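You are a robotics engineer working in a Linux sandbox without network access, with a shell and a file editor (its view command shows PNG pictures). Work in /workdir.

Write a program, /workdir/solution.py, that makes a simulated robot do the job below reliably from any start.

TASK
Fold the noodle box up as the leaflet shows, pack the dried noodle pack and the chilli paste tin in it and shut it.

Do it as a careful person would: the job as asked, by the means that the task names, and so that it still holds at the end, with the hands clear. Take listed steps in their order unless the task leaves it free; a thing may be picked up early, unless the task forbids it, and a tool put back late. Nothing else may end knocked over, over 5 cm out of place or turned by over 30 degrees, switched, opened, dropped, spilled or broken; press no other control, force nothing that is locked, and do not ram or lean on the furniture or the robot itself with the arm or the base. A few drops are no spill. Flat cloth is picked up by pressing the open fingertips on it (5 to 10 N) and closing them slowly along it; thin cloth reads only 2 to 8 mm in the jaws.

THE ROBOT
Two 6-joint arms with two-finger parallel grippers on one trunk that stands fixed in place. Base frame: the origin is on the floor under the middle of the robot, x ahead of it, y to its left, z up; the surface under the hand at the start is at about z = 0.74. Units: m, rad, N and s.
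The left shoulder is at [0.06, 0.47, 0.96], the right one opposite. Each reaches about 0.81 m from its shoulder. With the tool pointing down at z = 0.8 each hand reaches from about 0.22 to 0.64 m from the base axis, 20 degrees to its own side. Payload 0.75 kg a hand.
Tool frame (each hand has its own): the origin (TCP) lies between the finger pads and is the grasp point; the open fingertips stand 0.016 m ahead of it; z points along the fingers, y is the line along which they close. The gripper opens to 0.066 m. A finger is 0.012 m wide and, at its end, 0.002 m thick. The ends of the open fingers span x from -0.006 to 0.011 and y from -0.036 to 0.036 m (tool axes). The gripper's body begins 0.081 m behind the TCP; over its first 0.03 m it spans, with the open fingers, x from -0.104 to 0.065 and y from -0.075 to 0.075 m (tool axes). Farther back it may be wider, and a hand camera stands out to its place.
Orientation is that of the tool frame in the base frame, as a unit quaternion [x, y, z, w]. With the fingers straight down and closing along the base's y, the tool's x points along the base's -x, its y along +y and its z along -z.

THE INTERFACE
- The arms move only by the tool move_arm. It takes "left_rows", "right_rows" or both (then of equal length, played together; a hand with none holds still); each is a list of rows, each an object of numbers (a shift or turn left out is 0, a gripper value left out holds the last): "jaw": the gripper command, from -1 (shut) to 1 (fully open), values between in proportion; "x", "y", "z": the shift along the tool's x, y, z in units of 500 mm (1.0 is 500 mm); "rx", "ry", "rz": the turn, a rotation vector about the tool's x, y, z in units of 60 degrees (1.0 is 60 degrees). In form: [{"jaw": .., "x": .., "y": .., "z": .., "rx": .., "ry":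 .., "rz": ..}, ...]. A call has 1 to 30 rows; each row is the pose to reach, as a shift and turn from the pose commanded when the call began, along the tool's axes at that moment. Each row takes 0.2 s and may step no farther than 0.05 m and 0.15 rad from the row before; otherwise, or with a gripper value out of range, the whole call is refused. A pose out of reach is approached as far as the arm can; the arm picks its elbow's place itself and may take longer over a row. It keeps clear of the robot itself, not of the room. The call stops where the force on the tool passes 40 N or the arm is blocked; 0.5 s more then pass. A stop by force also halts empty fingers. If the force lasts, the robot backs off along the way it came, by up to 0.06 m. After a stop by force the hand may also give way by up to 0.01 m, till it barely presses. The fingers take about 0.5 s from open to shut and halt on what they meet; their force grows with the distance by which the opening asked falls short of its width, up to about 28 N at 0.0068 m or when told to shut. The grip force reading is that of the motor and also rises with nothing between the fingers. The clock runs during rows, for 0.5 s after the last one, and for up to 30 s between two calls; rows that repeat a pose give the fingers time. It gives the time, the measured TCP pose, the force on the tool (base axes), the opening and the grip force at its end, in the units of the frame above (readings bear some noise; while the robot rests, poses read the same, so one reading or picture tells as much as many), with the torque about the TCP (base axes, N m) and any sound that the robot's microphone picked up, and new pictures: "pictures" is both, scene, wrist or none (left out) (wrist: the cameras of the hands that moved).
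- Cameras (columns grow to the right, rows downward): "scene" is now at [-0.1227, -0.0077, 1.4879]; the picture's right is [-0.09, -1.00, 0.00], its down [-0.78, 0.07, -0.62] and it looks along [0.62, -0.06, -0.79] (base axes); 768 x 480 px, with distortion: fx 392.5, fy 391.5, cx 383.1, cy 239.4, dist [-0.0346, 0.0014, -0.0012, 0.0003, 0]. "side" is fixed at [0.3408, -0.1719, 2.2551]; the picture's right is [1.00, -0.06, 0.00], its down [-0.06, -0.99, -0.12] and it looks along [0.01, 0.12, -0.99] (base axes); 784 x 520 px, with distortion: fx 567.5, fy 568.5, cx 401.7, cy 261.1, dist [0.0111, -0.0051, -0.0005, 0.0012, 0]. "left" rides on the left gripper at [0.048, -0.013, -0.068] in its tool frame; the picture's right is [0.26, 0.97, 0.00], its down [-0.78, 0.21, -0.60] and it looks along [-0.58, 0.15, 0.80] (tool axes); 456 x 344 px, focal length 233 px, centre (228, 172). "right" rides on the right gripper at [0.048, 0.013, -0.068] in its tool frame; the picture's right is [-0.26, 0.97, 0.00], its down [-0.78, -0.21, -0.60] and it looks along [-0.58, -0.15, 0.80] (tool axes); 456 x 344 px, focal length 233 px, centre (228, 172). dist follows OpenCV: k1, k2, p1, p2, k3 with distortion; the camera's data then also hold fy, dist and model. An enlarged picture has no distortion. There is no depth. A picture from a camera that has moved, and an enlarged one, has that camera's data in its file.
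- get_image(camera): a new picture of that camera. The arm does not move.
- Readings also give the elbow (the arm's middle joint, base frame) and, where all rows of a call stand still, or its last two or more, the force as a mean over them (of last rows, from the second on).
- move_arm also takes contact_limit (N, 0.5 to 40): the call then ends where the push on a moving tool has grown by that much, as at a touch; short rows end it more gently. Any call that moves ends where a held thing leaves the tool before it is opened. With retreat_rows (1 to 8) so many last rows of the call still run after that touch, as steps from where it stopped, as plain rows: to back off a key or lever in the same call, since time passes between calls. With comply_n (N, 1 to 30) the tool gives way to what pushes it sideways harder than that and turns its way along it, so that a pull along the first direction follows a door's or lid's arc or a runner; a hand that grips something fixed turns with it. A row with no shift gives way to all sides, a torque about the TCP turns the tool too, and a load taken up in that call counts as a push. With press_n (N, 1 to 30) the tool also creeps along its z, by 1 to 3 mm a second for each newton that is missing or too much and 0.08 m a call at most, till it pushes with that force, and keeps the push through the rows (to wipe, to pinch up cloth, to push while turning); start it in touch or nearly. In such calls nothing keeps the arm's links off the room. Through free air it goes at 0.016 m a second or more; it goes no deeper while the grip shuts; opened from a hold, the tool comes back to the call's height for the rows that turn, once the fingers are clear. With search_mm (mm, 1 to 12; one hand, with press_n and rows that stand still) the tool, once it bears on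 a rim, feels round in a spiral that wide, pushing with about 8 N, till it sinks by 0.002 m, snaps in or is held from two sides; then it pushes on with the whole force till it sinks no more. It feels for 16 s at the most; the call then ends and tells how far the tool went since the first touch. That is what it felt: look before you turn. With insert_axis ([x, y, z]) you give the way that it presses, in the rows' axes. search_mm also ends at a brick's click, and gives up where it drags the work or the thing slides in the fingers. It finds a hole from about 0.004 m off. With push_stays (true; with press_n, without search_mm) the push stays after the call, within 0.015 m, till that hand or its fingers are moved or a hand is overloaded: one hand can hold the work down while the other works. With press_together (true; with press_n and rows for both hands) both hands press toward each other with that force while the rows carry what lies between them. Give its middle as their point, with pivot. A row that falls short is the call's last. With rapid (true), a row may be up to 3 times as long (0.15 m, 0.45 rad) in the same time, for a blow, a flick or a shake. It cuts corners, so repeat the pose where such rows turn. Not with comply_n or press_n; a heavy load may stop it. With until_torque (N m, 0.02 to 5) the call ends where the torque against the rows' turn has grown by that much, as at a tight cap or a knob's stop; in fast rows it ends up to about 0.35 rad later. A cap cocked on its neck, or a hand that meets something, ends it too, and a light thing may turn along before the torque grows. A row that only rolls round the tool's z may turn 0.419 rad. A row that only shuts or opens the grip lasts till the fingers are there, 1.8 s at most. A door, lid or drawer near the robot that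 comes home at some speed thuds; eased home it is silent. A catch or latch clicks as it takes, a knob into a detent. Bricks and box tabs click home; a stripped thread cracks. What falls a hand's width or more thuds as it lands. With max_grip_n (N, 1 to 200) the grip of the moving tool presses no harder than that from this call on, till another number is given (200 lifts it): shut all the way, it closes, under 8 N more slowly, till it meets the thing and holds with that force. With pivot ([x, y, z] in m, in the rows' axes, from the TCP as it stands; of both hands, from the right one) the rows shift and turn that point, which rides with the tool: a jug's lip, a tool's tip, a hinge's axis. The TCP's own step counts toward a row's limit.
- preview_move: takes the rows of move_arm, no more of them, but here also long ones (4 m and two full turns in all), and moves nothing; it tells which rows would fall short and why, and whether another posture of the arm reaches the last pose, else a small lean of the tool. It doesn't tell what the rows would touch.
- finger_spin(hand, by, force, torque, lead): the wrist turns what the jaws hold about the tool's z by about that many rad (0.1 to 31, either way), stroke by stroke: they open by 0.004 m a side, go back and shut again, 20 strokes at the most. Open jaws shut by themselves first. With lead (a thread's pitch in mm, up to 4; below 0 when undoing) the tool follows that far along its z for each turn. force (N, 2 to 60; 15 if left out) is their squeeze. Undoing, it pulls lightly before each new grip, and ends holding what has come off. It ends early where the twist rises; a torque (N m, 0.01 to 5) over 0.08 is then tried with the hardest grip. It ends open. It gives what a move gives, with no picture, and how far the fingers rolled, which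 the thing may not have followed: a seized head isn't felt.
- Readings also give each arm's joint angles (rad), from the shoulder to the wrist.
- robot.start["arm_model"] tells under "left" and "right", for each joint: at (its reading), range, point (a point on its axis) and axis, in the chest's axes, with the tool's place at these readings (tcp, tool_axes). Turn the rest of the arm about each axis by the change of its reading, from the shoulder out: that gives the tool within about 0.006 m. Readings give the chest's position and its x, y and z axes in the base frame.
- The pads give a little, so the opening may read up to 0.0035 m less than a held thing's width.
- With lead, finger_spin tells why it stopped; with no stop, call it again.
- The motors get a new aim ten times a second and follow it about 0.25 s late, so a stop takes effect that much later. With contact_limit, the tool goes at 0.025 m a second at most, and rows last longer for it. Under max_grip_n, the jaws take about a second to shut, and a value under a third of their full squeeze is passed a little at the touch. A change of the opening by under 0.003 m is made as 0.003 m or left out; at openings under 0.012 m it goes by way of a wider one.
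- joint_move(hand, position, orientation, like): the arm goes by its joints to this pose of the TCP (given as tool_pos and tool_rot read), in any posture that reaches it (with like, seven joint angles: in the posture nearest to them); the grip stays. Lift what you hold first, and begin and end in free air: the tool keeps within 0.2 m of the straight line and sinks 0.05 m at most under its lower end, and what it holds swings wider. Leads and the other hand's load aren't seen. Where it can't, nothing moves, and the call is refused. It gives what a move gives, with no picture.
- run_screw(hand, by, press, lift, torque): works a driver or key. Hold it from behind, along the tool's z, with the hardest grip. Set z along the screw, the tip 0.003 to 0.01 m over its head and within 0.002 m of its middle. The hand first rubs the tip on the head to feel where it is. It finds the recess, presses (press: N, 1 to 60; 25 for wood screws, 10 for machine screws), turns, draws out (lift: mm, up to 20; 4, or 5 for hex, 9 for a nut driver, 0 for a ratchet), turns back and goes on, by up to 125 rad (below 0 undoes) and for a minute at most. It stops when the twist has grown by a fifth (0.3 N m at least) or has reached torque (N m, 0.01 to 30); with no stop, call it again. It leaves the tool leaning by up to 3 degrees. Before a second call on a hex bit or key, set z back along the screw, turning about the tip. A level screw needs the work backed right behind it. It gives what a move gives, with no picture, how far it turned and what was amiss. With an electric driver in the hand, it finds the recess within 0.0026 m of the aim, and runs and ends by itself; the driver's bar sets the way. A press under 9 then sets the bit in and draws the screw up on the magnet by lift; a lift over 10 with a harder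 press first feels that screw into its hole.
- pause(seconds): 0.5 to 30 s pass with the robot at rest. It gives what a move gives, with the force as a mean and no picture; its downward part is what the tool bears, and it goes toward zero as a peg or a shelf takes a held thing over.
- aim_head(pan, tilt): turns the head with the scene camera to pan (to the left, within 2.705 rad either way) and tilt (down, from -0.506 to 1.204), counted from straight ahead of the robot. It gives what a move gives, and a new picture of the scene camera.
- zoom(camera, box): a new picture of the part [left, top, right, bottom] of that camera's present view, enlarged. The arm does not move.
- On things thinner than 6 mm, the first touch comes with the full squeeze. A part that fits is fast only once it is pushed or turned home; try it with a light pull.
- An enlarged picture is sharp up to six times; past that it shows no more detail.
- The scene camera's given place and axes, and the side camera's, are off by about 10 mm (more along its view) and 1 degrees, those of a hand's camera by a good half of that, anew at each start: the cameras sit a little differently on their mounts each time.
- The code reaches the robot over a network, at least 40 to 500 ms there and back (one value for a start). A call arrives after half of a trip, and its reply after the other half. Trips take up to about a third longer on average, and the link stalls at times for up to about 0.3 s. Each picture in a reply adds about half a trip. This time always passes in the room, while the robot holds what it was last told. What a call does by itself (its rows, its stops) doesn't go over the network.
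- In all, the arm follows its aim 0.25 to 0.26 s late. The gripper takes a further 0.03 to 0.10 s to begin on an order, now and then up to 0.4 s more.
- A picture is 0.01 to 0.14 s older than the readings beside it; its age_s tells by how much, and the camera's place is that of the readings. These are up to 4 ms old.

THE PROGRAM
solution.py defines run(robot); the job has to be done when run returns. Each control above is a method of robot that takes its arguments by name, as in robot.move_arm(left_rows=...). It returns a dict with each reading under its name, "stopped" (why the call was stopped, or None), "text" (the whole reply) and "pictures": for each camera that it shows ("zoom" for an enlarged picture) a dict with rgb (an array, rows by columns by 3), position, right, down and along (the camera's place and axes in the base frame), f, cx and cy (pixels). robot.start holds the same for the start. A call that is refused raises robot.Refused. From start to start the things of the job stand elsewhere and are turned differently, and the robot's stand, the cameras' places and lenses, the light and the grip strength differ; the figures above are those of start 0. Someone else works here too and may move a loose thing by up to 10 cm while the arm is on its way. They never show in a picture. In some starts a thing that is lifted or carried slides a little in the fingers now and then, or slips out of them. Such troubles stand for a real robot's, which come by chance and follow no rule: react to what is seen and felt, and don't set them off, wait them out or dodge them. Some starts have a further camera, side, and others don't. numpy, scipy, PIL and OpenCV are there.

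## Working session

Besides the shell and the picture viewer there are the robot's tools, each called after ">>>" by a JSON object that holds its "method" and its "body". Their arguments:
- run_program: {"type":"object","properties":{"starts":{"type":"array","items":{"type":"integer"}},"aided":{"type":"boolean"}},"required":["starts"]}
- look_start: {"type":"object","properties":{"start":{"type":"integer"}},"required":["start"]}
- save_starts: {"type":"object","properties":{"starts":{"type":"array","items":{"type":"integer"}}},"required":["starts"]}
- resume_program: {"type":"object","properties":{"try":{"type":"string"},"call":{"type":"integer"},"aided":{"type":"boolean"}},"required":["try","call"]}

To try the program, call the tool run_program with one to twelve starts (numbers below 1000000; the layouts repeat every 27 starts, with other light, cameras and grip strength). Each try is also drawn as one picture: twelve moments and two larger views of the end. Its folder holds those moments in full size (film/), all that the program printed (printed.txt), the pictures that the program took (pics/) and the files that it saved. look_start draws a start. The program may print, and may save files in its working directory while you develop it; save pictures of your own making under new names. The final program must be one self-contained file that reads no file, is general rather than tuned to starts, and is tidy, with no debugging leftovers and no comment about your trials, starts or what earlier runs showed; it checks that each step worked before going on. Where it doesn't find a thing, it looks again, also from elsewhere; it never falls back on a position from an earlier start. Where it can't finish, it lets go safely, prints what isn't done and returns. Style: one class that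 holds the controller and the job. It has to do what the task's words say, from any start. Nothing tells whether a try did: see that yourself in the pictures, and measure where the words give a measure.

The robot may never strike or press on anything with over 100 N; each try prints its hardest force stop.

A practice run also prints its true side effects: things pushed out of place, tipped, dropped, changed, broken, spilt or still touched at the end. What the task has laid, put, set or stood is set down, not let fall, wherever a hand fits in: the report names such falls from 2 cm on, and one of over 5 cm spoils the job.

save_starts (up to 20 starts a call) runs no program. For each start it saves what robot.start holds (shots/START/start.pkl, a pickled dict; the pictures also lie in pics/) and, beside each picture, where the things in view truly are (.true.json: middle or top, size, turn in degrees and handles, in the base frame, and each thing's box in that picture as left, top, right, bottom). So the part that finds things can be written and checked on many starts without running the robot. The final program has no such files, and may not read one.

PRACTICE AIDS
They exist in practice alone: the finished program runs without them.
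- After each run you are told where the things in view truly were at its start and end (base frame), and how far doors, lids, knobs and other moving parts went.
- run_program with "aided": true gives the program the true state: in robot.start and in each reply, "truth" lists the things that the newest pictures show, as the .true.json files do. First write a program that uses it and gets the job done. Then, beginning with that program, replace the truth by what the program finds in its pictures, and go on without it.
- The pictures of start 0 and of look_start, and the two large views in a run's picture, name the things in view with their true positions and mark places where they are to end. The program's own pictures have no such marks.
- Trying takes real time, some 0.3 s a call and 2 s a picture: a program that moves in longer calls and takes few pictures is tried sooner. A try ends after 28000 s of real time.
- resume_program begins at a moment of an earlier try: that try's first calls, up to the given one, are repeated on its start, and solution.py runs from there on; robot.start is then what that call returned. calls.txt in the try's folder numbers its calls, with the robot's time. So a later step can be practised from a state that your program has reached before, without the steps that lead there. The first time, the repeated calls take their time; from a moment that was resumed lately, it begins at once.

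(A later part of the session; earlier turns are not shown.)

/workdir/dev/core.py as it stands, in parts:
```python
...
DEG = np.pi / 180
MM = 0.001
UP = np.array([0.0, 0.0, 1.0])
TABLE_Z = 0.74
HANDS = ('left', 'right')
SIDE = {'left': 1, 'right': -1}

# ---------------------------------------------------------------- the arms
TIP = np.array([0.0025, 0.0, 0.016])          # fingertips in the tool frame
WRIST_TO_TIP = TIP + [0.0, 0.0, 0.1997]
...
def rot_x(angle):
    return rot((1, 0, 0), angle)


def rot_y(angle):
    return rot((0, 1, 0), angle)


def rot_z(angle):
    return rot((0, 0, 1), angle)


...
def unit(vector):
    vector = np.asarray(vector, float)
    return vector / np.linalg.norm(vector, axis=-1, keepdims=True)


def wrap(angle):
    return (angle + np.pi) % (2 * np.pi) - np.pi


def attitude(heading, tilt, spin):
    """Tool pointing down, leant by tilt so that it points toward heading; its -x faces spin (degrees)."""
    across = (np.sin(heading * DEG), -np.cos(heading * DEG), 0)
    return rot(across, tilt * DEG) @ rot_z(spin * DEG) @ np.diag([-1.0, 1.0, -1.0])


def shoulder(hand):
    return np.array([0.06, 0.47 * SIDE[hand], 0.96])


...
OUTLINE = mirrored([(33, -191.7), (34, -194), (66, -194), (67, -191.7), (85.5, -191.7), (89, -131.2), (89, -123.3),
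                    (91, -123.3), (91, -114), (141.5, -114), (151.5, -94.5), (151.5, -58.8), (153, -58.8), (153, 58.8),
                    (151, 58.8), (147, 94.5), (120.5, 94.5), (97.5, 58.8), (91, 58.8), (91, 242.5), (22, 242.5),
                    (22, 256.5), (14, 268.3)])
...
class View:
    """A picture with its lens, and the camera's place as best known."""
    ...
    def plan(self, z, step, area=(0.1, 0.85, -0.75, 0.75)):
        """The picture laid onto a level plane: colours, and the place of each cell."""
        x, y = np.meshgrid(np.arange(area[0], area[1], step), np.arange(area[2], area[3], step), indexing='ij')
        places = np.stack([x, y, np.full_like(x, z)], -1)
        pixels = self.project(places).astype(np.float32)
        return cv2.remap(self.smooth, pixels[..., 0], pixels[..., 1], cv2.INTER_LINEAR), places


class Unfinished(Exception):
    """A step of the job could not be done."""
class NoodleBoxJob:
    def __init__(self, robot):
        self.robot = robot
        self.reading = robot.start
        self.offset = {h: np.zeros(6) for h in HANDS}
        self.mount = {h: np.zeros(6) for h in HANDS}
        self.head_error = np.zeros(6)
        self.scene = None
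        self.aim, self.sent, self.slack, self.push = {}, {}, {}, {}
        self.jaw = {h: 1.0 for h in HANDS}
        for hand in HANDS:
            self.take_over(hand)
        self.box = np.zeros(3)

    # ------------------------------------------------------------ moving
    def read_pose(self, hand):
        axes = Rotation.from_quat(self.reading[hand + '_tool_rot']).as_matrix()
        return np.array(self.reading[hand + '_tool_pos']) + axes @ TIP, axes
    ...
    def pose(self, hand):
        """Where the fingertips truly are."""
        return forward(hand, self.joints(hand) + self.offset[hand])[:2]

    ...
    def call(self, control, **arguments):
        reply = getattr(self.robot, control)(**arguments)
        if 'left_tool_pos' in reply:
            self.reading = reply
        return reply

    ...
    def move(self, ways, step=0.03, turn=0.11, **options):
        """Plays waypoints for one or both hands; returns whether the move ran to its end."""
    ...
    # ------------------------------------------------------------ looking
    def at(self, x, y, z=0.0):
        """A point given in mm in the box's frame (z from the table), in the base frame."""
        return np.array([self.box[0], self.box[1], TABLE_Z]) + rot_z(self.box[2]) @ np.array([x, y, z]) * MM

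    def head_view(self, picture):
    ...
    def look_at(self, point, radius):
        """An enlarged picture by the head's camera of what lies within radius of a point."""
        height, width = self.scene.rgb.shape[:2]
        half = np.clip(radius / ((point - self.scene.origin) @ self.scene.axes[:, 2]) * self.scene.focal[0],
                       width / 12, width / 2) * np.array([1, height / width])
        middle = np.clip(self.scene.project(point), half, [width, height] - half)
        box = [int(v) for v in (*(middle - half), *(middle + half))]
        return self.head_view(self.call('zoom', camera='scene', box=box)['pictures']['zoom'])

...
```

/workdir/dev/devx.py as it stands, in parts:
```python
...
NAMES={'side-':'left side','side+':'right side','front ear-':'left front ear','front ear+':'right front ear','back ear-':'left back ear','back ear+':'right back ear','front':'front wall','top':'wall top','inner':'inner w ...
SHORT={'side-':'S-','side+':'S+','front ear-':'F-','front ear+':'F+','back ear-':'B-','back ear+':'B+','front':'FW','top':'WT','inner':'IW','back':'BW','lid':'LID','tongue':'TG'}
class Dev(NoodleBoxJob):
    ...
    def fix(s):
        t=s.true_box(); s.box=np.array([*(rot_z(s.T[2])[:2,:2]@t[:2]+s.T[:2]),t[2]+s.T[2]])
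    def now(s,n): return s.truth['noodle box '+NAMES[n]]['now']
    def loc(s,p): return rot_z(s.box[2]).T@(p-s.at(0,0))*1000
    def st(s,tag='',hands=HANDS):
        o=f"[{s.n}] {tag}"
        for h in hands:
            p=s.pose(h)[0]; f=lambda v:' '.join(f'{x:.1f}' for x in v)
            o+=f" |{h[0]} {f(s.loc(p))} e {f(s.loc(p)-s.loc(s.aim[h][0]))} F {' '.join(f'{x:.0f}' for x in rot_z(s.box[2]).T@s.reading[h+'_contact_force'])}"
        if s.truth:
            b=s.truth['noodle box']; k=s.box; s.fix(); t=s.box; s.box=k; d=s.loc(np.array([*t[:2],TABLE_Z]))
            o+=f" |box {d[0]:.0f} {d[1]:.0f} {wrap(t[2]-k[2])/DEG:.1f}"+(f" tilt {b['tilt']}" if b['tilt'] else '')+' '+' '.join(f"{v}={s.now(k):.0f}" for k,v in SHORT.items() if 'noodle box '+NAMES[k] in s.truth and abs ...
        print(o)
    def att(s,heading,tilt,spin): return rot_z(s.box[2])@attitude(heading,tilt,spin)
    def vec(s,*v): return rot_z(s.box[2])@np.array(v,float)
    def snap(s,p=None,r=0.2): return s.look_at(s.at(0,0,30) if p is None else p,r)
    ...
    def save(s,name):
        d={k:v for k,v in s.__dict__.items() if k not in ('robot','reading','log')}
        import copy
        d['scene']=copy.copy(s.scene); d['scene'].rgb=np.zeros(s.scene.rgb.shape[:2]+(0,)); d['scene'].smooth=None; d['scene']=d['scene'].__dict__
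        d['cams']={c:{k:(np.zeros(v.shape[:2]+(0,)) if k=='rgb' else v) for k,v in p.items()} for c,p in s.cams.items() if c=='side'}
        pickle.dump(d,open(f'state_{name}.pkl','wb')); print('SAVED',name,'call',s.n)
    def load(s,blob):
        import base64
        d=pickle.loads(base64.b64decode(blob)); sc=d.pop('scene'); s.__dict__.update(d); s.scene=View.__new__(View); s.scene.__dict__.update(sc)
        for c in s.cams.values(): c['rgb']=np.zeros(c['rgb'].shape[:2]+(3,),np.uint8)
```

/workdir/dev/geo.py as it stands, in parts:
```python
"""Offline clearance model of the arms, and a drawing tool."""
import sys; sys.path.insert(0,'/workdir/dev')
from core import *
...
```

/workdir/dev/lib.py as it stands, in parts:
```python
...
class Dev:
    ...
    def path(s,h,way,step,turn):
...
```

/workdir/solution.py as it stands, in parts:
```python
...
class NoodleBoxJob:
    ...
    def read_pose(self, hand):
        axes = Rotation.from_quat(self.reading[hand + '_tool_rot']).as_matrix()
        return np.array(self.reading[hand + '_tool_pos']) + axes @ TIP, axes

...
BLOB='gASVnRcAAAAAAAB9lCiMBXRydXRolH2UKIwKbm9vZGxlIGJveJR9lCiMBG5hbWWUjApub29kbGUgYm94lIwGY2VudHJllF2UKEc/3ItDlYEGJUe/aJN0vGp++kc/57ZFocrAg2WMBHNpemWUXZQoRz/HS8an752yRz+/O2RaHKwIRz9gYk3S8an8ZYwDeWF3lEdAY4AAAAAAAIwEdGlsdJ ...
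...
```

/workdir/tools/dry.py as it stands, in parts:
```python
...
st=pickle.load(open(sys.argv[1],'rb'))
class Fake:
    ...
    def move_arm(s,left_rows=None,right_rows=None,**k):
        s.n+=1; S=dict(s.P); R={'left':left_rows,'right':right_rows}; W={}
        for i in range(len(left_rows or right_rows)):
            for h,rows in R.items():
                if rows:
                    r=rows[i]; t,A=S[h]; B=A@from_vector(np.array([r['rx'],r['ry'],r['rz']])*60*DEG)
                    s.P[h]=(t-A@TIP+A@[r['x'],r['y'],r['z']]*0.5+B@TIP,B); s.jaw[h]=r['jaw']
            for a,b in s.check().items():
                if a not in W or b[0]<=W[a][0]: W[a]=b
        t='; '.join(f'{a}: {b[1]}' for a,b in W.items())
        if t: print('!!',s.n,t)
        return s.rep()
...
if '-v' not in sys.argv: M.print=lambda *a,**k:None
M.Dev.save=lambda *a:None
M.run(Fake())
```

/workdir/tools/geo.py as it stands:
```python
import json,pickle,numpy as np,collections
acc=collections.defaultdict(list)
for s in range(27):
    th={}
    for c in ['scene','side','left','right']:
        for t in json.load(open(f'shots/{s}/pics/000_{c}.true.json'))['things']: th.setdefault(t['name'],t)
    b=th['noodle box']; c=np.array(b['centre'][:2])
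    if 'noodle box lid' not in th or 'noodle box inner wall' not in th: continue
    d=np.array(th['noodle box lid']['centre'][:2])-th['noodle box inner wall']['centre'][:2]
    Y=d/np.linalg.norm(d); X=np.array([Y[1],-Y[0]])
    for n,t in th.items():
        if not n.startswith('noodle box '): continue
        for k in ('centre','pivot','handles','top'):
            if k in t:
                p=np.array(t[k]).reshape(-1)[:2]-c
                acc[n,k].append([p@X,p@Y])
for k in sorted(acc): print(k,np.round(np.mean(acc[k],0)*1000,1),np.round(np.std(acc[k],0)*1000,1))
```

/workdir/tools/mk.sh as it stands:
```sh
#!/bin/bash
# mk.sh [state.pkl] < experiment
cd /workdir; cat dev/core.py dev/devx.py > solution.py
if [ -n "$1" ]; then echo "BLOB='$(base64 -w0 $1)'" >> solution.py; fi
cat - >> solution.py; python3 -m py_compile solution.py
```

>>> {"method": "resume_program", "body": {"try": "015_start6", "call": 18, "aided": true}}

```text
start 6: the program ran to its end; ended at 156 s after 91 calls; force stops 0; side effects: noodle box is still touched; noodle box front is still touched; picture: runs/017_start6/film.png
truly, at the start (base frame, m): noodle box middle [0.42, -0.045, 0.741], turned 170.0 degrees; dried noodle pack middle [0.367, 0.402, 0.749], turned 80.0 degrees; noodle box inside top [0.419, -0.047, 0.742], turned 170.0 degrees; chilli paste tin middle [0.459, -0.44, 0.748], turned -48.0 degrees; noodle box right front ear middle [0.314, 0.061, 0.741], turned to -0.0 degrees (shut 90.0, open 0.0); noodle box lid middle [0.389, -0.226, 0.741], turned to 0.0 degrees (shut 90.0, open 0.0); noodle box front wall middle [0.435, 0.046, 0.741], turned to -0.0 degrees (shut 90.0, open 0.0); noodle box wall top middle [0.441, 0.081, 0.741], turned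 to -0.0 degrees (shut 90.0, open 0.0); noodle box inner wall middle [0.447, 0.115, 0.741], turned to -0.0 degrees (shut 90.0, open 0.0); noodle box right side middle [0.299, -0.024, 0.741], turned to 0.0 degrees (shut 90.0, open 0.0); noodle box lid tongue middle [0.377, -0.296, 0.741], turned to 0.0 degrees (shut 90.0, open 0.0); noodle box back wall middle [0.404, -0.137, 0.741], turned to -0.0 degrees (shut 90.0, open 0.0); noodle box right back ear middle [0.28, -0.097, 0.741], turned to 0.0 degrees (shut 90.0, open 0.0); noodle box left back ear middle [0.535, -0.14, 0.741], turned to 0.0 degrees (shut 90.0, open 0.0); noodle box left front ear middle [0.554, 0.02, 0.741], turned to -0.0 degrees (shut 90.0, open 0.0); noodle box left side middle [0.54, -0.065, 0.741], turned to 0.0 degrees (shut 90.0, open 0.0)
truly, at the end (base frame, m): noodle box middle [0.464, -0.011, 0.741], turned 163.0 degrees; dried noodle pack middle [0.367, 0.402, 0.749], turned 80.0 degrees; noodle box inside top [0.463, -0.014, 0.742], turned 163.0 degrees; chilli paste tin middle [0.459, -0.44, 0.748], turned -48.0 degrees; noodle box front wall middle [0.491, 0.077, 0.741], turned to 0.1 degrees (shut 90.0, open 0.0); noodle box right back ear middle [0.319, -0.044, 0.741], turned to 0.1 degrees (shut 90.0, open 0.0); noodle box wall top middle [0.502, 0.111, 0.741], turned to 0.5 degrees (shut 90.0, open 0.0); noodle box right side middle [0.347, 0.025, 0.741], turned to 0.1 degrees (shut 90.0, open 0.0); noodle box left front ear middle [0.606, 0.035, 0.742], turned to 1.2 degrees (shut 90.0, open 0.0); noodle box inner wall middle [0.512, 0.144, 0.741], turned to -0.0 degrees (shut 90.0, open 0.0); noodle box left side middle [0.581, -0.047, 0.741], turned to 0.1 degrees (shut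 90.0, open 0.0); noodle box right front ear middle [0.373, 0.107, 0.742], turned to 1.2 degrees (shut 90.0, open 0.0); noodle box back wall middle [0.436, -0.1, 0.741], turned to -0.3 degrees (shut 90.0, open 0.0); noodle box left back ear middle [0.565, -0.121, 0.741], turned to 0.1 degrees (shut 90.0, open 0.0); noodle box lid middle [0.409, -0.187, 0.741], turned to 0.4 degrees (shut 90.0, open 0.0); noodle box lid tongue middle [0.388, -0.254, 0.741], turned to 0.0 degrees (shut 90.0, open 0.0)
truly, parts that move: noodle box right front ear turns from 90 (shut) to 0 (open) degrees: -0 at the start, -0 to 1.2 on the way, 1.2 at the end; noodle box lid turns from 90 (shut) to 0 (open) degrees: 0 at the start, 0 to 0.5 on the way, 0.4 at the end; noodle box front wall turns from 90 (shut) to 0 (open) degrees: -0 at the start, -0 to 0.3 on the way, 0.1 at the end; noodle box wall top turns from 90 (shut) to 0 (open) degrees: -0 at the start, -0 to 0.5 on the way, 0.5 at the end; noodle box inner wall turns from 90 (shut) to 0 (open) degrees: -0 at the start, -0 to -0 on the way, -0 at the end; noodle box right side turns from 90 (shut) to 0 (open) degrees: 0 at the start, 0 to 13.6 on the way, 0.1 at the end; noodle box lid tongue turns from 90 (shut) to 0 (open) degrees: 0 at the start, 0 to 0 on the way, 0 at the end; noodle box back wall turns from 90 (shut) to 0 (open) degrees: -0 at the start, -0.3 to -0 on the way, -0.3 at the end
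shut 4 2 (4.2 -1.1 h0.2)(1.8 -0.9 h0.2)(-2.0 -0.3 h0.0)(-1.7 -0.2 h0.0)(-1.8 0.2 h0.0)(-14.4 0.9 h-0.0)
shut 4 2 (3.7 0.4 h-0.0)(-1.6 -1.1 h-0.0)(-2.4 -1.1 h0.0)(-2.2 -0.8 h0.0)(-2.3 -0.6 h0.0)(-2.3 -0.4 h0.0)(-2.1 0.2 h0.0)(-22.6 2.7 h-0.0)
shut 4 3 (3.6 -1.0 h-0.0)(-1.4 -1.0 h-0.0)(-2.2 -0.8 h-0.0)(-2.1 -0.0 h-0.0)(-2.3 0.2 h-0.0)(-2.1 0.4 h0.0)(-28.4 3.5 h0.3)
shut 4 3 (2.7 -1.1 h0.3)(-2.0 -1.0 h0.5)(-1.6 -0.3 h1.0)(-1.7 0.1 h1.3)(-2.0 0.3 h1.7)(-2.2 2.3 h3.8)(-2.3 3.1 h4.8)(-2.3 3.9 h5.7)(-2.4 5.5 h7.2)(-2.2 8.5 h10.3)(-3.1 12.5 h14.1)
shut 4 4 (2.2 -1.1 h-0.0)(-1.4 -0.8 h0.4)(-2.7 2.0 h3.6)(-2.9 2.1 h3.7)(-2.7 2.2 h3.8)(-1.9 2.4 h4.0)(-1.8 3.8 h5.4)(-1.9 4.2 h5.8)(-2.3 5.6 h7.4)(-2.9 9.4 h11.1)(-3.3 12.5 h14.6)
pad 5 2 (3.7 -0.0 h-0.0)(-1.1 -0.3 h-0.0)(-1.3 1.2 h1.3)(-0.4 1.5 h1.5)(-0.5 1.6 h1.7)(-0.3 2.5 h2.4)(-0.4 3.3 h2.8)(-20.5 6.1 h1.1)
pad 5 3 (4.0 -0.8 h1.1)(-0.6 -0.3 h0.8)(-0.7 0.1 h1.0)(-1.0 0.7 h1.5)(-1.1 0.4 h1.3)(-1.1 0.7 h1.6)(-1.2 1.0 h1.8)(-1.1 2.3 h3.0)(-1.2 3.9 h5.0)(-1.7 7.4 h8.3)(-2.1 11.4 h12.0)
pad 5 3 (3.4 -0.7 h-0.0)(-1.7 -0.3 h-0.0)(-0.5 0.9 h1.0)(-1.1 1.5 h1.4)(-1.3 1.9 h1.7)(-1.3 2.4 h1.9)(-0.5 2.7 h2.3)(-7.9 6.0 h1.0)(-25.2 7.1 h1.0)
pad 5 4 (4.2 0.6 h1.0)(-0.5 0.2 h0.5)(-0.3 1.2 h1.1)(-0.5 1.4 h1.3)(-0.5 1.6 h1.5)(-1.0 1.6 h1.7)(-1.2 2.1 h2.2)(-0.4 4.3 h4.4)(-0.5 6.1 h6.1)(-1.0 9.1 h9.4)(-1.6 12.4 h12.8)
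```

```bash
cd /workdir && cat > tmp/e.py <<'E'
def run(robot):
    s=Dev(robot); s.load(BLOB); s.fix()
    Rr=lambda *w,**k:s.move({'right':list(w)},**k)
    Y=45; R=s.att(180,5,270); f=3.5
    off=R@[0,0.033,0]; off*=np.sign(off@s.vec(1,0,0))
    P=lambda x,z:s.at(x,Y,z)-off
    def q():
        p=s.loc(s.pose('right')[0]+off); k=s.box; s.fix(); b=s.at(153,Y); s.box=k
        return p[0]-s.loc(b)[0],p[1],p[2]
    def log(): a=q(); return f"({a[0]:.1f} y{a[1]:.1f} {a[2]:.1f} h{62*np.sin(s.now('side+')*DEG):.1f} a{s.now('side+')})"
    for k in range(5):
        s.fix(); z0=-1
        Rr(dict(at=P(157,25),axes=R,jaw=1,push=[0,0,0],rows=4),dict(at=P(157,6)),dict(at=P(157,z0),push=[0,0,-1],rows=3)); o=log()
        Rr(dict(at=P(151,z0-0.5),push=s.vec(-f,0,-1),rows=4)); o+=log()
        Rr(dict(at=P(151,z0+6),push=s.vec(-f,0,0),rows=4)); o+=log()
        Rr(dict(at=P(149,z0+14),rows=4)); o+=log(); print(o)
        if s.now('side+')>8: break
        Rr(dict(at=P(165,25),push=[0,0,0]))
    for a in (20,30,40,50,60):
        Rr(dict(at=P(151+62*(np.cos(a*DEG)-1),z0+62*np.sin(a*DEG)-(a-20)/5),push=s.vec(-f*(70-a)/50,0,0),rows=3)); print('arc',a,log())
    s.snap()
    A=lambda a,r=48:dict(at=P(89+r*np.cos(a*DEG)+1*np.sin(a*DEG),1+r*np.sin(a*DEG)-2*np.cos(a*DEG)),push=[0,0,0])
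    Rr(A(60),dict(rows=2)); print('in',log())
    Rr(A(45),A(30),A(15),dict(rows=2)); print('back',log())
    for th in (75,90,105,120,135,150):
        way=[A(a) for a in np.linspace(20,th,8)]
        Rr(*way,dict(rows=2)); print('fold',th,log())
        if th in (105,150): s.snap()
        Rr(*way[::-1]); print('  rel',log())
    s.call('pause',seconds=10); s.st('wait',[]); s.call('pause',seconds=30); s.st('wait',[]); s.snap()
E
tools/mk.sh runs/015_start6/state_hold2.pkl < tmp/e.py; python3 tools/dry.py runs/015_start6/state_hold2.pkl 2>&1 | tail
```

```text
!! 59 arms: 18 d405/d405
!! 60 arms: 18 d405/d405
!! 61 arms: 12 d405/d405
!! 62 arms: 12 d405/d405
```

>>> {"method": "resume_program", "body": {"try": "015_start6", "call": 18, "aided": true}}

```text
start 6: the program ran to its end; ended at 154 s after 39 calls; force stops 0; side effects: noodle box is still touched; noodle box front is still touched; picture: runs/018_start6/film.png
truly, at the start (base frame, m): noodle box middle [0.42, -0.045, 0.741], turned 170.0 degrees; dried noodle pack middle [0.367, 0.402, 0.749], turned 80.0 degrees; noodle box inside top [0.419, -0.047, 0.742], turned 170.0 degrees; chilli paste tin middle [0.459, -0.44, 0.748], turned -48.0 degrees; noodle box right front ear middle [0.314, 0.061, 0.741], turned to -0.0 degrees (shut 90.0, open 0.0); noodle box lid middle [0.389, -0.226, 0.741], turned to 0.0 degrees (shut 90.0, open 0.0); noodle box front wall middle [0.435, 0.046, 0.741], turned to -0.0 degrees (shut 90.0, open 0.0); noodle box wall top middle [0.441, 0.081, 0.741], turned to -0.0 degrees (shut 90.0, open 0.0); noodle box inner wall middle [0.447, 0.115, 0.741], turned to -0.0 degrees (shut 90.0, open 0.0); noodle box right side middle [0.299, -0.024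, 0.741], turned to 0.0 degrees (shut 90.0, open 0.0); noodle box lid tongue middle [0.377, -0.296, 0.741], turned to 0.0 degrees (shut 90.0, open 0.0); noodle box back wall middle [0.404, -0.137, 0.741], turned to -0.0 degrees (shut 90.0, open 0.0); noodle box right back ear middle [0.28, -0.097, 0.741], turned to 0.0 degrees (shut 90.0, open 0.0); noodle box left back ear middle [0.535, -0.14, 0.741], turned to 0.0 degrees (shut 90.0, open 0.0); noodle box left front ear middle [0.554, 0.02, 0.741], turned to -0.0 degrees (shut 90.0, open 0.0); noodle box left side middle [0.54, -0.065, 0.741], turned to 0.0 degrees (shut 90.0, open 0.0)
truly, at the end (base frame, m): noodle box middle [0.454, -0.007, 0.741], turned 159.0 degrees; dried noodle pack middle [0.367, 0.402, 0.749], turned 80.0 degrees; noodle box inside top [0.453, -0.01, 0.742], turned 159.0 degrees; chilli paste tin middle [0.459, -0.44, 0.748], turned -48.0 degrees; noodle box right back ear middle [0.332, -0.04, 0.778], turned to 0.1 degrees (shut 90.0, open 0.0); noodle box right side middle [0.361, 0.029, 0.771], turned to 74.8 degrees (shut 90.0, open 0.0); noodle box front wall middle [0.488, 0.079, 0.741], turned to 0.0 degrees (shut 90.0, open 0.0); noodle box wall top middle [0.5, 0.111, 0.741], turned to 0.4 degrees (shut 90.0, open 0.0); noodle box left front ear middle [0.599, 0.028, 0.742], turned to 1.3 degrees (shut 90.0, open 0.0); noodle box inner wall middle [0.513, 0.143, 0.741], turned to -0.0 degrees (shut 90.0, open 0.0); noodle box back wall middle [0.419, -0.094, 0.741], turned to -0.1 degrees (shut 90.0, open 0.0); noodle box left side middle [0.567, -0.052, 0.741], turned to 0.1 degrees (shut 90.0, open 0.0); noodle box right front ear middle [0.393, 0.109, 0.771], turned to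 -0.2 degrees (shut 90.0, open 0.0); noodle box lid middle [0.386, -0.179, 0.741], turned to 0.0 degrees (shut 90.0, open 0.0); noodle box left back ear middle [0.546, -0.124, 0.741], turned to 0.1 degrees (shut 90.0, open 0.0); noodle box lid tongue middle [0.36, -0.244, 0.741], turned to 0.1 degrees (shut 90.0, open 0.0)
truly, parts that move: noodle box right front ear turns from 90 (shut) to 0 (open) degrees: -0 at the start, -10.1 to 0.1 on the way, -0.2 at the end; noodle box lid turns from 90 (shut) to 0 (open) degrees: 0 at the start, 0 to 0.1 on the way, 0 at the end; noodle box front wall turns from 90 (shut) to 0 (open) degrees: -0 at the start, -0 to 1.6 on the way, 0 at the end; noodle box wall top turns from 90 (shut) to 0 (open) degrees: -0 at the start, -0 to 0.4 on the way, 0.4 at the end; noodle box inner wall turns from 90 (shut) to 0 (open) degrees: -0 at the start, -0 to -0 on the way, -0 at the end; noodle box right side turns from 90 (shut) to 0 (open) degrees: 0 at the start, 0 to 143.6 on the way, 74.8 at the end; noodle box lid tongue turns from 90 (shut) to 0 (open) degrees: 0 at the start, 0 to 0.1 on the way, 0.1 at the end; noodle box back wall turns from 90 (shut) to 0 (open) degrees: -0 at the start, -0.8 to -0 on the way, -0.1 at the end
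(4.7 y49.0 -1.0 h0.2 a0.2)(-1.2 y44.6 0.0 h-0.0 a-0.0)(-1.2 y46.2 3.5 h3.1 a2.9)(-36.0 y49.7 11.5 h0.2 a0.2)
(4.6 y47.4 -0.8 h0.2 a0.2)(-0.9 y44.4 0.2 h0.0 a0.0)(-1.2 y45.3 2.9 h1.6 a1.5)(-32.0 y48.1 13.0 h1.2 a1.1)
(3.2 y48.0 -0.7 h1.2 a1.1)(-0.9 y45.8 0.1 h1.2 a1.1)(-1.2 y45.9 1.1 h2.3 a2.1)(-2.3 y45.2 10.0 h11.0 a10.2)
arc 20 (-3.5 y45.3 19.3 h20.6 a19.4)
arc 30 (-7.7 y45.3 28.5 h29.9 a28.8)
arc 40 (-13.1 y45.2 36.2 h37.9 a37.7)
arc 50 (-18.1 y45.0 41.6 h44.1 a45.4)
arc 60 (-27.4 y43.8 47.1 h51.5 a56.2)
in (-28.2 y41.3 43.1 h51.9 a56.9)
back (-10.6 y43.5 11.8 h30.1 a29.0)
fold 75 (-44.7 y45.9 43.4 h58.9 a71.9)
  rel (-15.0 y44.9 17.3 h36.8 a36.4)
fold 90 (-57.4 y45.5 48.2 h61.8 a85.4)
  rel (-15.6 y45.5 16.0 h37.2 a36.9)
fold 105 (-67.7 y44.2 48.2 h61.4 a98.2)
  rel (-18.8 y45.3 16.8 h47.0 a49.3)
fold 120 (-81.6 y44.7 43.7 h56.2 a115.0)
  rel (-18.7 y44.6 16.9 h52.5 a57.9)
fold 135 (-92.5 y42.7 37.1 h47.1 a130.5)
  rel (-16.4 y45.2 17.7 h56.9 a66.6)
fold 150 (-99.8 y45.3 28.8 h36.9 a143.5)
  rel (-17.7 y45.2 16.4 h59.8 a74.8)
[55] wait |box -1 -1 0.3 S+=75 F-=1
[56] wait |box -1 -1 0.1 S+=75 F-=1
```

```bash
cd /workdir && cat > tools/plans.py <<'E'
import sys,pickle,json; sys.path.insert(0,'/workdir/dev')
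from core import *
T=[]
for n in range(27):
    st=pickle.load(open(f'shots/{n}/start.pkl','rb')); v=View(st['pictures']['scene'])
    step=0.004; area=(0.1,0.85,-0.62,0.66)
    im,_=v.plan(TABLE_Z,step,area); im=np.clip(im,0,255); im=(255*(im/im.max())**0.8).astype(np.uint8)[::-1,::-1,::-1].copy()
    px=lambda p:(int((area[3]-p[1])/step),int((area[1]-p[0])/step))
    tr={}
    for c in ('scene','side','left','right'):
        try: d=json.load(open(f'shots/{n}/pics/000_{c}.true.json'))
        except Exception: continue
        for t in (d if isinstance(d,list) else d['things']): tr[t['name']]=t
    o=''
    for k,t in tr.items():
        if k in('leaflet','dried noodle pack','chilli paste tin') or 'mug' in k or 'cup' in k:
            c=np.array(t['centre'][:2]); R=rot_z(t['yaw']*DEG)[:2,:2]; h=np.array(t['size'][:2])/2
            cv2.polylines(im,[np.array([px(c+R@(h*s)) for s in ((1,1),(1,-1),(-1,-1),(-1,1))])],True,(255,0,0),1)
            if k=='leaflet': o+=f" leaflet {t['centre'][:2]} {t['yaw']} {t['size']}"
    b=tr['noodle box']; cv2.polylines(im,[np.array([px(np.array(b['centre'][:2])+rot_z(b['yaw']*DEG)[:2,:2]@np.array(p)*MM) for p in OUTLINE])],True,(0,0,255),1)
    for x in (0.2,0.4,0.6): cv2.line(im,px((x,0.03)),px((x,-0.03)),(0,160,0))
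    cv2.putText(im,str(n),(3,14),0,0.5,(0,255,255),2); T.append(im); print(n,b['centre'][:2],b['yaw'],o)
T+=[T[0]*0]*3
cv2.imwrite('tmp/plans.jpg',np.vstack([np.hstack(T[i:i+5]) for i in range(0,30,5)]),[1,90])
E
python3 tools/plans.py
```

```text
0 [0.349, 0.09] 15.0 
1 [0.412, 0.05] 160.0 
2 [0.383, -0.01] -25.0 
3 [0.339, 0.032] -146.0 
4 [0.421, 0.048] 146.0 
5 [0.371, -0.018] -40.0  leaflet [0.742, -0.118] -97.0 [0.42, 0.193, 0.265]
6 [0.42, -0.045] 170.0 
7 [0.375, -0.042] -171.0 
8 [0.436, 0.047] 173.0 
9 [0.455, 0.039] 180.0 
10 [0.377, 0.103] -179.0 
11 [0.37, 0.105] -155.0 
12 [0.439, 0.017] 155.0 
13 [0.374, -0.02] 148.0 
14 [0.347, 0.141] 150.0 
15 [0.423, 0.042] -169.0 
16 [0.449, -0.014] -177.0 
17 [0.35, 0.146] -164.0 
18 [0.447, 0.017] -170.0 
19 [0.406, 0.007] 165.0 
20 [0.443, 0.11] 158.0 
21 [0.478, 0.015] 175.0 
22 [0.35, 0.145] -28.0 
23 [0.397, 0.004] 155.0 
24 [0.428, -0.071] 169.0 
25 [0.381, 0.05] -159.0 
26 [0.449, 0.093] -3.0 
```

View /workdir/tmp/plans.jpg

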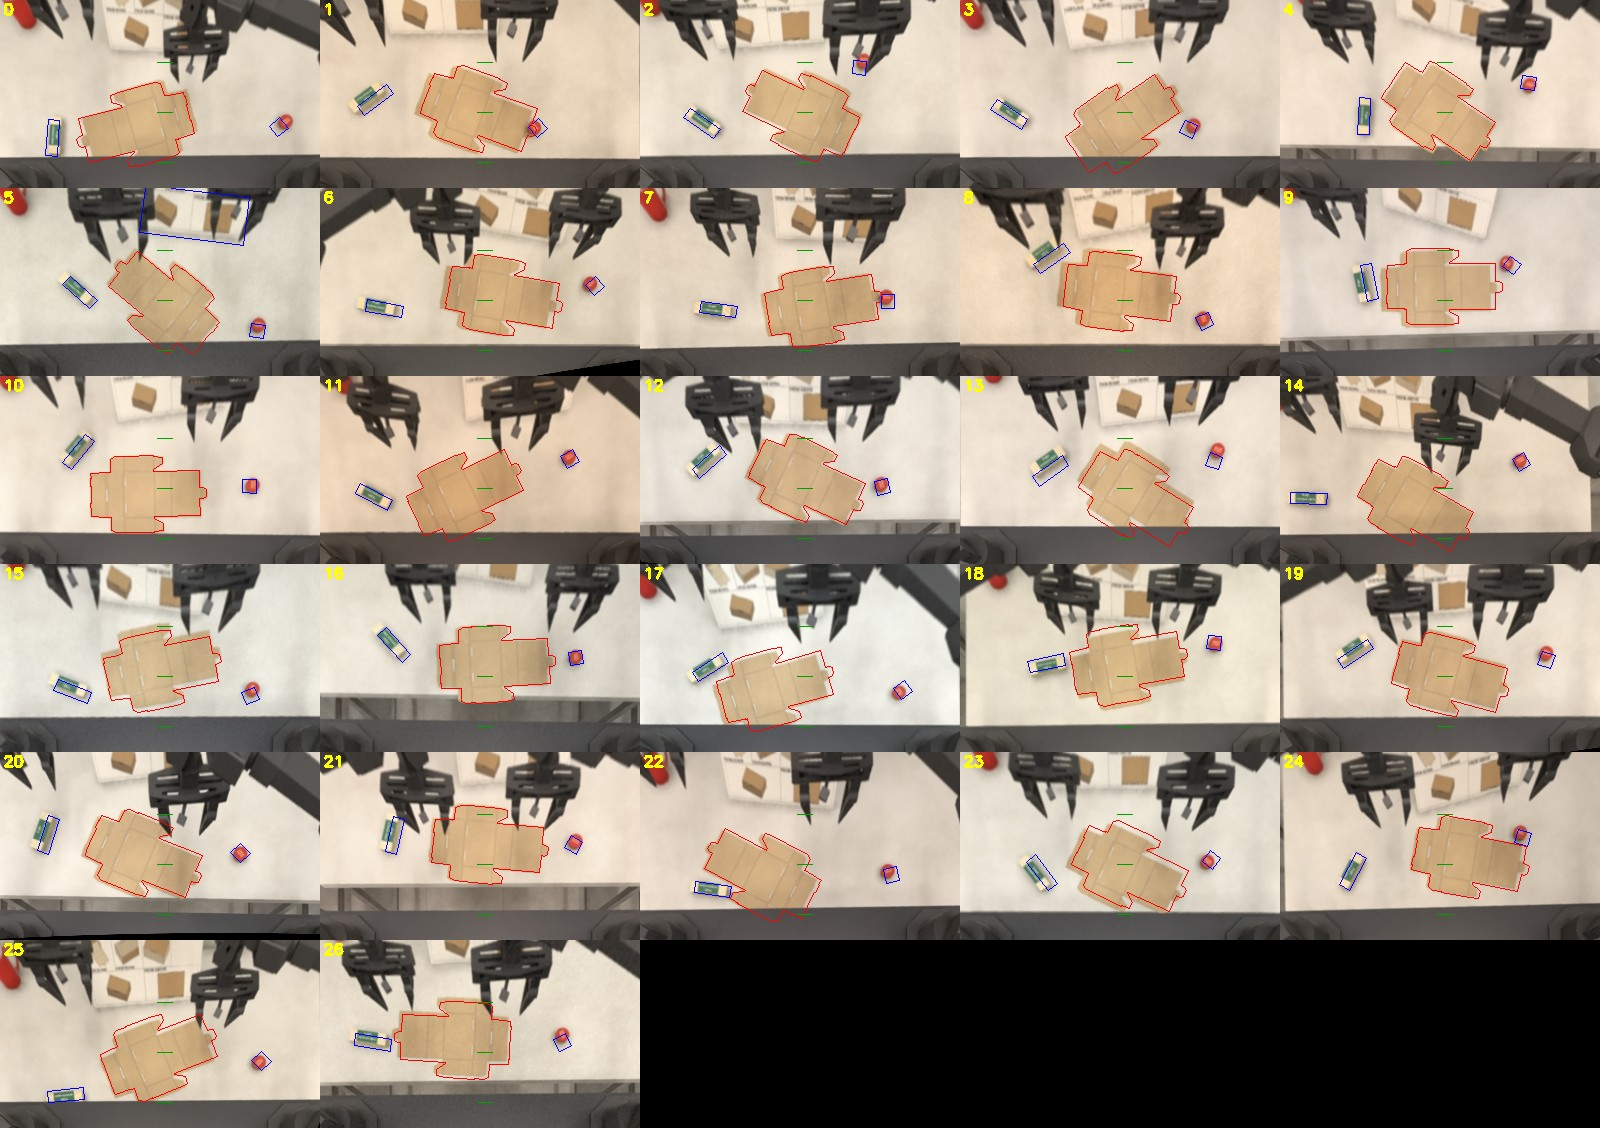

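```bash
cd /workdir && python3 - <<'E'
s=open('dev/core.py').read()
s=s.replace('''    def at(self, x, y, z=0.0):
        """A point given in mm in the box's frame (z from the table), in the base frame."""
        return np.array([self.box[0], self.box[1], TABLE_Z]) + rot_z(self.box[2]) @ np.array([x, y, z]) * MM
''','''    def frame(self, box=None):
        """The box's axes; its x is mirrored where need be, so that it points toward the robot."""
        return rot_z((self.box if box is None else box)[2]) * [self.mirror, 1, 1]

    def at(self, x, y, z=0.0, box=None):
        """A point given in mm in the box's frame (z from the table), in the base frame."""
        box = self.box if box is None else box
        return np.array([box[0], box[1], TABLE_Z]) + self.frame(box) @ np.array([x, y, z]) * MM

    def local(self, point):
        return self.frame().T @ (point - self.at(0, 0)) / MM

    def tool(self, spin, toward_x=0.0, toward_y=0.0):
        """A tool attitude in the box's frame: pointing down, leant toward x and y, its -x facing spin (degrees)."""
        roll, pitch = rot_y(-toward_x * DEG), rot_x(toward_y * DEG)
        lean = pitch @ roll if abs(np.sin(spin * DEG)) < 0.7 else roll @ pitch
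        return self.frame() @ lean @ attitude(0, 0, spin) * [1, self.mirror, 1]
''')
s=s.replace('''        self.box = np.zeros(3)

    # ---''','''        self.box = np.zeros(3)
        self.mirror = 1
        self.front_hand, self.back_hand = HANDS

    # ---''',1)
open('dev/core.py','w').write(s)
E
cat > dev/fold.py <<'E'

    # ------------------------------------------------------------ folding
    def take_sides(self):
        """The hand next to the blank's front works the front, the other one the lid."""
        self.mirror = 1 if np.cos(self.box[2]) < 0 else -1
        self.front_hand, self.back_hand = HANDS[::self.mirror]

    def finger_offset(self, axes, gap, toward):
        """From the middle of the fingertips to the lowest pad corner of the finger that lies toward (x, y)."""
        side = np.sign(axes[:, 1] @ self.frame() @ [*toward, 0])
        return axes @ [np.clip(-axes[2, 0] * 10, -1, 1) * 5.5, side * gap / 2, 0] * MM

    def finger(self, point, axes, gap=OPEN, toward=(0, 0), push=(0, 0, 0), rows=1):
        """A waypoint for one finger at a point of the box's frame, the jaws gap mm apart."""
        return dict(at=self.at(*point) - self.finger_offset(axes, gap, toward), axes=axes, jaw=2 * gap / OPEN - 1,
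                    push=self.frame() @ push, rows=rows)

    def finger_place(self, hand, gap=OPEN, toward=(0, 0)):
        tip, axes = self.pose(hand)
        return self.local(tip + self.finger_offset(axes, gap, toward))

    def reaching(self, hand, point, spin=None):
        """An attitude for this point, leant outward as far as the arm's reach asks."""
        out = (point - shoulder(hand))[:2]
        heading = np.arctan2(out[1], out[0]) / DEG
        tilt = np.arcsin(np.clip((np.linalg.norm(out) - 0.53) / 0.216, 0, 0.75)) / DEG
        return attitude(heading, tilt, heading if spin is None else spin)

    def rise(self, hand, height=0.13):
        tip = self.aim[hand][0]
        return dict(at=[tip[0], tip[1], max(tip[2], TABLE_Z + height)], push=[0, 0, 0])

    def drag_blank(self, goal):
        """Presses both hands on the flat blank and slides it to the goal (x, y, turn)."""
        spots = {}
        for hand, y in ((self.front_hand, -115), (self.back_hand, 165)):
            spots[hand] = min(((x, y) for x in range(-60, 61, 20)), key=lambda p: abs(self.at(*p)[0] - 0.38))
        axes = {h: self.reaching(h, self.at(*spots[h]) + [0.03, 0, 0]) for h in HANDS}
        self.move({h: [dict(at=self.at(*spots[h], 70), axes=axes[h], jaw=-1), dict(at=self.at(*spots[h], 10)),
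                       dict(at=self.at(*spots[h], 2), push=[0, 0, -5], rows=3)] for h in HANDS})
        held = {h: self.local(self.pose(h)[0]) for h in HANDS}
        turn = wrap(goal[2] - self.box[2])
        change = np.array([*(goal - self.box)[:2], turn])
        count = int(max(np.linalg.norm(self.at(*held[h], goal) - self.at(*held[h])) for h in HANDS) / 0.008) + 2
        extra = {h: np.zeros(3) for h in HANDS}
        ways = {}
        for hand in HANDS:
            track = np.array([self.at(*held[hand], self.box + change * s) for s in np.linspace(0, 1, count + 1)])
            ways[hand] = [dict(at=b, push=1.3 * unit(b - a + 1e-9) + [0, 0, -5]) for a, b in zip(track, track[1:])]
        self.move(ways)
        for _ in range(4):
            miss = {h: (self.at(*held[h], goal) - self.pose(h)[0]) * [1, 1, 0] for h in HANDS}
            print('drag', [m[:2] * 1000 for m in miss.values()])
            if max(np.linalg.norm(m) for m in miss.values()) < 0.005:
                break
            for hand in HANDS:
                extra[hand] += 0.8 * miss[hand]
            self.move({h: [dict(at=self.at(*held[h], goal) + extra[h], rows=3)] for h in HANDS})
        self.box = np.array(goal)
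        self.move({h: [dict(at=self.pose(h)[0], push=[0, 0, -2], rows=2),
                       dict(at=self.pose(h)[0] + 0.01 * UP, push=[0, 0, 0], rows=2),
                       dict(at=self.pose(h)[0] + 0.1 * UP)] for h in HANDS})

    def hold_down(self, hand, x, y, force=18):
        """Pins the blank to the table with both fingertips of a hand."""
        axes = self.tool(270, 0, -42) if y > 0 else self.tool(90, 0, 42)
        self.move({hand: [self.finger((x, y, 80), axes), self.finger((x, y, 10), axes),
                          self.finger((x, y, 2), axes, push=(0, 0, -4), rows=3)]})
        self.move({hand: [self.finger(self.finger_place(hand), axes, push=(0, 0, -force), rows=3)]})

    def let_up(self, hand):
        tip = self.pose(hand)[0]
        self.move({hand: [dict(at=tip, push=[0, 0, -1], rows=3), dict(at=tip + 0.01 * UP, push=[0, 0, 0], rows=2),
                          dict(at=tip + 0.1 * UP)]})

    def lift_edge(self, hand, edge, out, axes, length):
        """Presses a finger pad against a flat flap's edge and raises it by friction; returns where the edge lay."""
        out = np.array([*out, 0.0])
        edge, push = np.array([*edge, 0.0]), -LIFT_PUSH * out

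        def finger(point, **more):
            return self.finger(point, axes, toward=out[:2], **more)

        for attempt in range(6):
            self.move({hand: [finger(edge + 8 * out + 25 * UP), finger(edge + 8 * out + 6 * UP),
                              finger(edge + 8 * out - 2 * UP, rows=3)]})
            table = self.finger_place(hand, toward=out[:2])[2]
            self.note(hand, out, 'land')
            self.move({hand: [finger(edge + (table + 0.3) * UP, push=push, rows=4)]})
            met = self.finger_place(hand, toward=out[:2]) * [1, 1, 0] + table * UP
            self.note(hand, out, 'met')
            self.move({hand: [finger(met, push=push - 2 * UP, rows=2), finger(met, push=push, rows=1)] + [
                finger(met + h * UP + (np.sqrt(length ** 2 - h ** 2) - length) * out, push=push, rows=2)
                for h in (3, 6, 10, 14)]})
            self.note(hand, out, 'up')
            if (met - self.finger_place(hand, toward=out[:2])) @ out < length - np.sqrt(length ** 2 - 14 ** 2) + 5:
                return met
        raise Unfinished('a flap could not be lifted')

    def fold_over(self, hand, met, out, axes, length, radius, to_angle):
        """Carries a lifted flap on round its crease to an angle and follows it back as it springs up."""
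        out = np.array([*out, 0.0])
        crease = met - length * out

        def finger(angle, reach, push=0.0):
            point = crease + reach * (np.cos(angle * DEG) * out + np.sin(angle * DEG) * UP)
            return self.finger(point + 3 * UP * (angle > 90) * (angle - 90) / 90, axes, toward=out[:2], push=-push * out)

        first = np.arcsin(14 / length) / DEG
        way = [finger(a, length - (length - radius) * max(a - 35, 0) / 45, LIFT_PUSH * min(1, (80 - a) / 45))
               for a in np.linspace(first + 5, 80, 9)]
        over = [finger(a, radius) for a in np.linspace(90, to_angle, 7)]
        self.move({hand: way + over + [dict(rows=2)]})
        self.note(hand, out, 'over')
        self.move({hand: over[::-1] + [finger(70, radius), finger(75, length + 30)]})
        self.note(hand, out, 'back')

    def raise_side(self, side):
        hand = self.front_hand
        axes = self.tool(90, -9 * side, 12 if side > 0 else 32)
        self.move({hand: [self.finger((161 * side, -10, 90), axes, toward=(side, 0))]})
        met = self.lift_edge(hand, (153 * side, -10), (side, 0), axes, 62)
        self.fold_over(hand, met, (side, 0), axes, 62, 46, 168)

    def fold_ear(self, side, end):
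        """Sweeps an ear round with the inner finger, then pinches it against its side wall."""
        hand = self.front_hand if end < 0 else self.back_hand
        axes = self.tool(180 + 90 * end, 0, -end * (10 if side > 0 else 28))
        outside, inside = (86, 36) if end < 0 else (80, 44)

        def inner(x, y, z=38, gap=OPEN, rows=1):
            return self.finger((x * side, y * end, z), axes, gap, (-side, 0), rows=rows)

        self.move({hand: [inner(135, outside, 100), inner(135, outside), inner(100, outside, rows=3),
                          inner(70, outside - 4, rows=3), inner(64, 62, rows=2), inner(64, inside, rows=2)]})
        self.note(hand, None, 'swept')
        self.move({hand: [inner(75, inside, gap=44), inner(85, inside, gap=24), inner(92, inside, gap=7), dict(rows=3)]})
        self.note(hand, None, 'pinched')
        self.move({hand: [inner(82, inside, gap=30), inner(70, inside, 45, gap=54), inner(70, inside, 100, gap=54)]})
        self.note(hand, None, 'ear')
E
python3 - <<'E'
s=open('/workdir/dev/core.py').read()
s=s.replace("SIDE = {'left': 1, 'right': -1}\n","SIDE = {'left': 1, 'right': -1}\nOPEN = 66.0                                   # mm between the open fingers\nLIFT_PUSH = 3.5                               # N against a flap's edge\n")
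open('/workdir/dev/core.py','w').write(s)
s=open('/workdir/dev/devx.py').read()
s=s.replace("def loc(s,p): return rot_z(s.box[2]).T@(p-s.at(0,0))*1000","def loc(s,p): return s.local(p)")
s=s.replace("def now(s,n): return s.truth['noodle box '+NAMES[n]]['now']","""def now(s,n):
        if s.mirror<0: n=n.translate(str.maketrans('+-','-+'))
        return s.truth.get('noodle box '+NAMES[n],{}).get('now',0)
    def angles(s): return ' '.join(f"{v}={s.now(k):.0f}" for k,v in SHORT.items() if abs(s.now(k))>0.7)
    def note(s,hand,out,tag):
        if not s.truth: return
        p=s.finger_place(hand,s.reading[hand+'_grip_width']*1000,(0,0) if out is None else out[:2])
        b=s.truth['noodle box']; k=s.box; s.fix(); t=s.box; s.box=k; d=s.loc(np.array([*t[:2],TABLE_Z]))
        print(f"[{s.n}] {tag} {hand[0]} {p[0]:.1f} {p[1]:.1f} {p[2]:.1f} |box {d[0]:.0f} {d[1]:.0f} {wrap(t[2]-k[2])/DEG:.1f}"+(f" tilt {b['tilt']}" if b['tilt'] else ''),s.angles())""")
s=s.replace("""+' '+' '.join(f"{v}={s.now(k):.0f}" for k,v in SHORT.items() if 'noodle box '+NAMES[k] in s.truth and abs(s.now(k))>0.5)""","+' '+s.angles()")
s=s.replace("rot_z(s.box[2]).T@s.reading","s.frame().T@s.reading")
s=s.replace("def vec(s,*v): return rot_z(s.box[2])@np.array(v,float)","def vec(s,*v): return s.frame()@np.array(v,float)")
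open('/workdir/dev/devx.py','w').write(s)
E
sed -i 's#cat dev/core.py dev/devx.py#cat dev/core.py dev/fold.py dev/devx.py#' tools/mk.sh
cat > tmp/e.py <<'E'
def run(robot):
    s=Dev(robot); s.load(BLOB); s.fix(); s.take_sides()
    s.drag_blank(np.array([0.42,0.03,np.pi])); s.st('dragged'); s.fix()
    s.save('placed')
    s.move({s.front_hand:[dict(at=s.at(0,-200,120))]})
    s.hold_down(s.back_hand,0,85); s.st('hold')
    s.raise_side(-1); s.snap()
    s.raise_side(1); s.snap()
    s.save('sides')
    s.fold_ear(1,-1); s.snap()
    s.fold_ear(-1,-1); s.snap()
E
tools/mk.sh runs/008_start6/state_cal.pkl < tmp/e.py; python3 tools/dry.py runs/008_start6/state_cal.pkl 2>&1 | tail -30
```

```text
!! 20 left: stretch 0.606
!! 21 left: stretch 0.606
!! 22 left: stretch 0.606
!! 23 left: stretch 0.606
!! 24 left: stretch 0.606
!! 25 left: stretch 0.606
!! 26 left: stretch 0.606
!! 27 left: stretch 0.606
!! 28 left: stretch 0.606
!! 29 left: stretch 0.606
!! 30 left: stretch 0.606
!! 31 left: stretch 0.606
!! 32 left: stretch 0.606
!! 33 left: stretch 0.606
!! 34 left: stretch 0.606
!! 35 left: stretch 0.606
!! 36 left: stretch 0.606
!! 37 left: stretch 0.606
Traceback (most recent call last):
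  File "/workdir/tools/dry.py", line 43, in <module>
    M.run(Fake())
    ~~~~~^^^^^^^^
  File "/workdir/solution.py", line 687, in run
    s.raise_side(-1); s.snap()
    ~~~~~~~~~~~~^^^^
  File "/workdir/solution.py", line 599, in raise_side
    met = self.lift_edge(hand, (153 * side, -10), (side, 0), axes, 62)
  File "/workdir/solution.py", line 575, in lift_edge
    raise Unfinished('a flap could not be lifted')
sol.Unfinished: a flap could not be lifted
```

```bash
cd /workdir && python3 - <<'E'
s=open('/workdir/tools/dry.py').read()
s=s.replace("M.Dev.save=lambda *a:None","M.Dev.save=lambda *a:None\nM.Dev.pose=lambda s,h:s.aim[h] if h in s.aim else s.read_pose(h)")
s=s.replace("if t: print('!!',s.n,t)","if t and t!=s.last: print('!!',s.n,[f.name for f in traceback.extract_stack() if f.filename.endswith('solution.py')][1:-3][-2:],t)\n        s.last=t")
s=s.replace("import sys,pickle","import traceback,sys,pickle")
open('/workdir/tools/dry.py','w').write(s)
s=open('/workdir/dev/fold.py').read()
s=s.replace("12 if side > 0 else 32)","12 if side > 0 else 36)").replace("(161 * side, -10, 90)","(161 * side, -25, 90)").replace("(153 * side, -10)","(153 * side, -25)")
open('/workdir/dev/fold.py','w').write(s)
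E
tools/mk.sh runs/008_start6/state_cal.pkl < tmp/e.py; python3 tools/dry.py runs/008_start6/state_cal.pkl 2>&1 | tail -30
```

```text
!! 18 ['raise_side'] left: stretch 0.606
!! 22 ['raise_side', 'fold_over'] left: stretch 0.599
!! 23 ['raise_side', 'fold_over'] left: stretch 0.606
!! 28 ['raise_side', 'fold_over'] arms: 13 d405/d405
!! 33 ['fold_ear'] left: stretch 0.606
```

```bash
cd /workdir && sed -i 's/(10 if side > 0 else 28)/(10 if side > 0 else 34)/; s/inner(135, outside, 100), inner(135, outside), inner(100, outside, rows=3)/inner(122, outside, 100, 30), inner(122, outside, gap=30), inner(100, outside, rows=3)/' dev/fold.py && sed -i 's/0.42,0.03,np.pi/0.42,0.06,np.pi/; s/s.hold_down(s.back_hand,0,85)/s.hold_down(s.back_hand,0,92)/' tmp/e.py && tools/mk.sh runs/008_start6/state_cal.pkl < tmp/e.py; python3 tools/dry.py runs/008_start6/state_cal.pkl 2>&1 | tail -30
```

```text
!! 18 ['raise_side'] left: stretch 0.606
!! 22 ['raise_side', 'fold_over'] left: stretch 0.599
!! 23 ['raise_side', 'fold_over'] left: stretch 0.606
!! 28 ['raise_side', 'fold_over'] arms: 16 d405/d405
!! 33 ['fold_ear'] left: stretch 0.606
```

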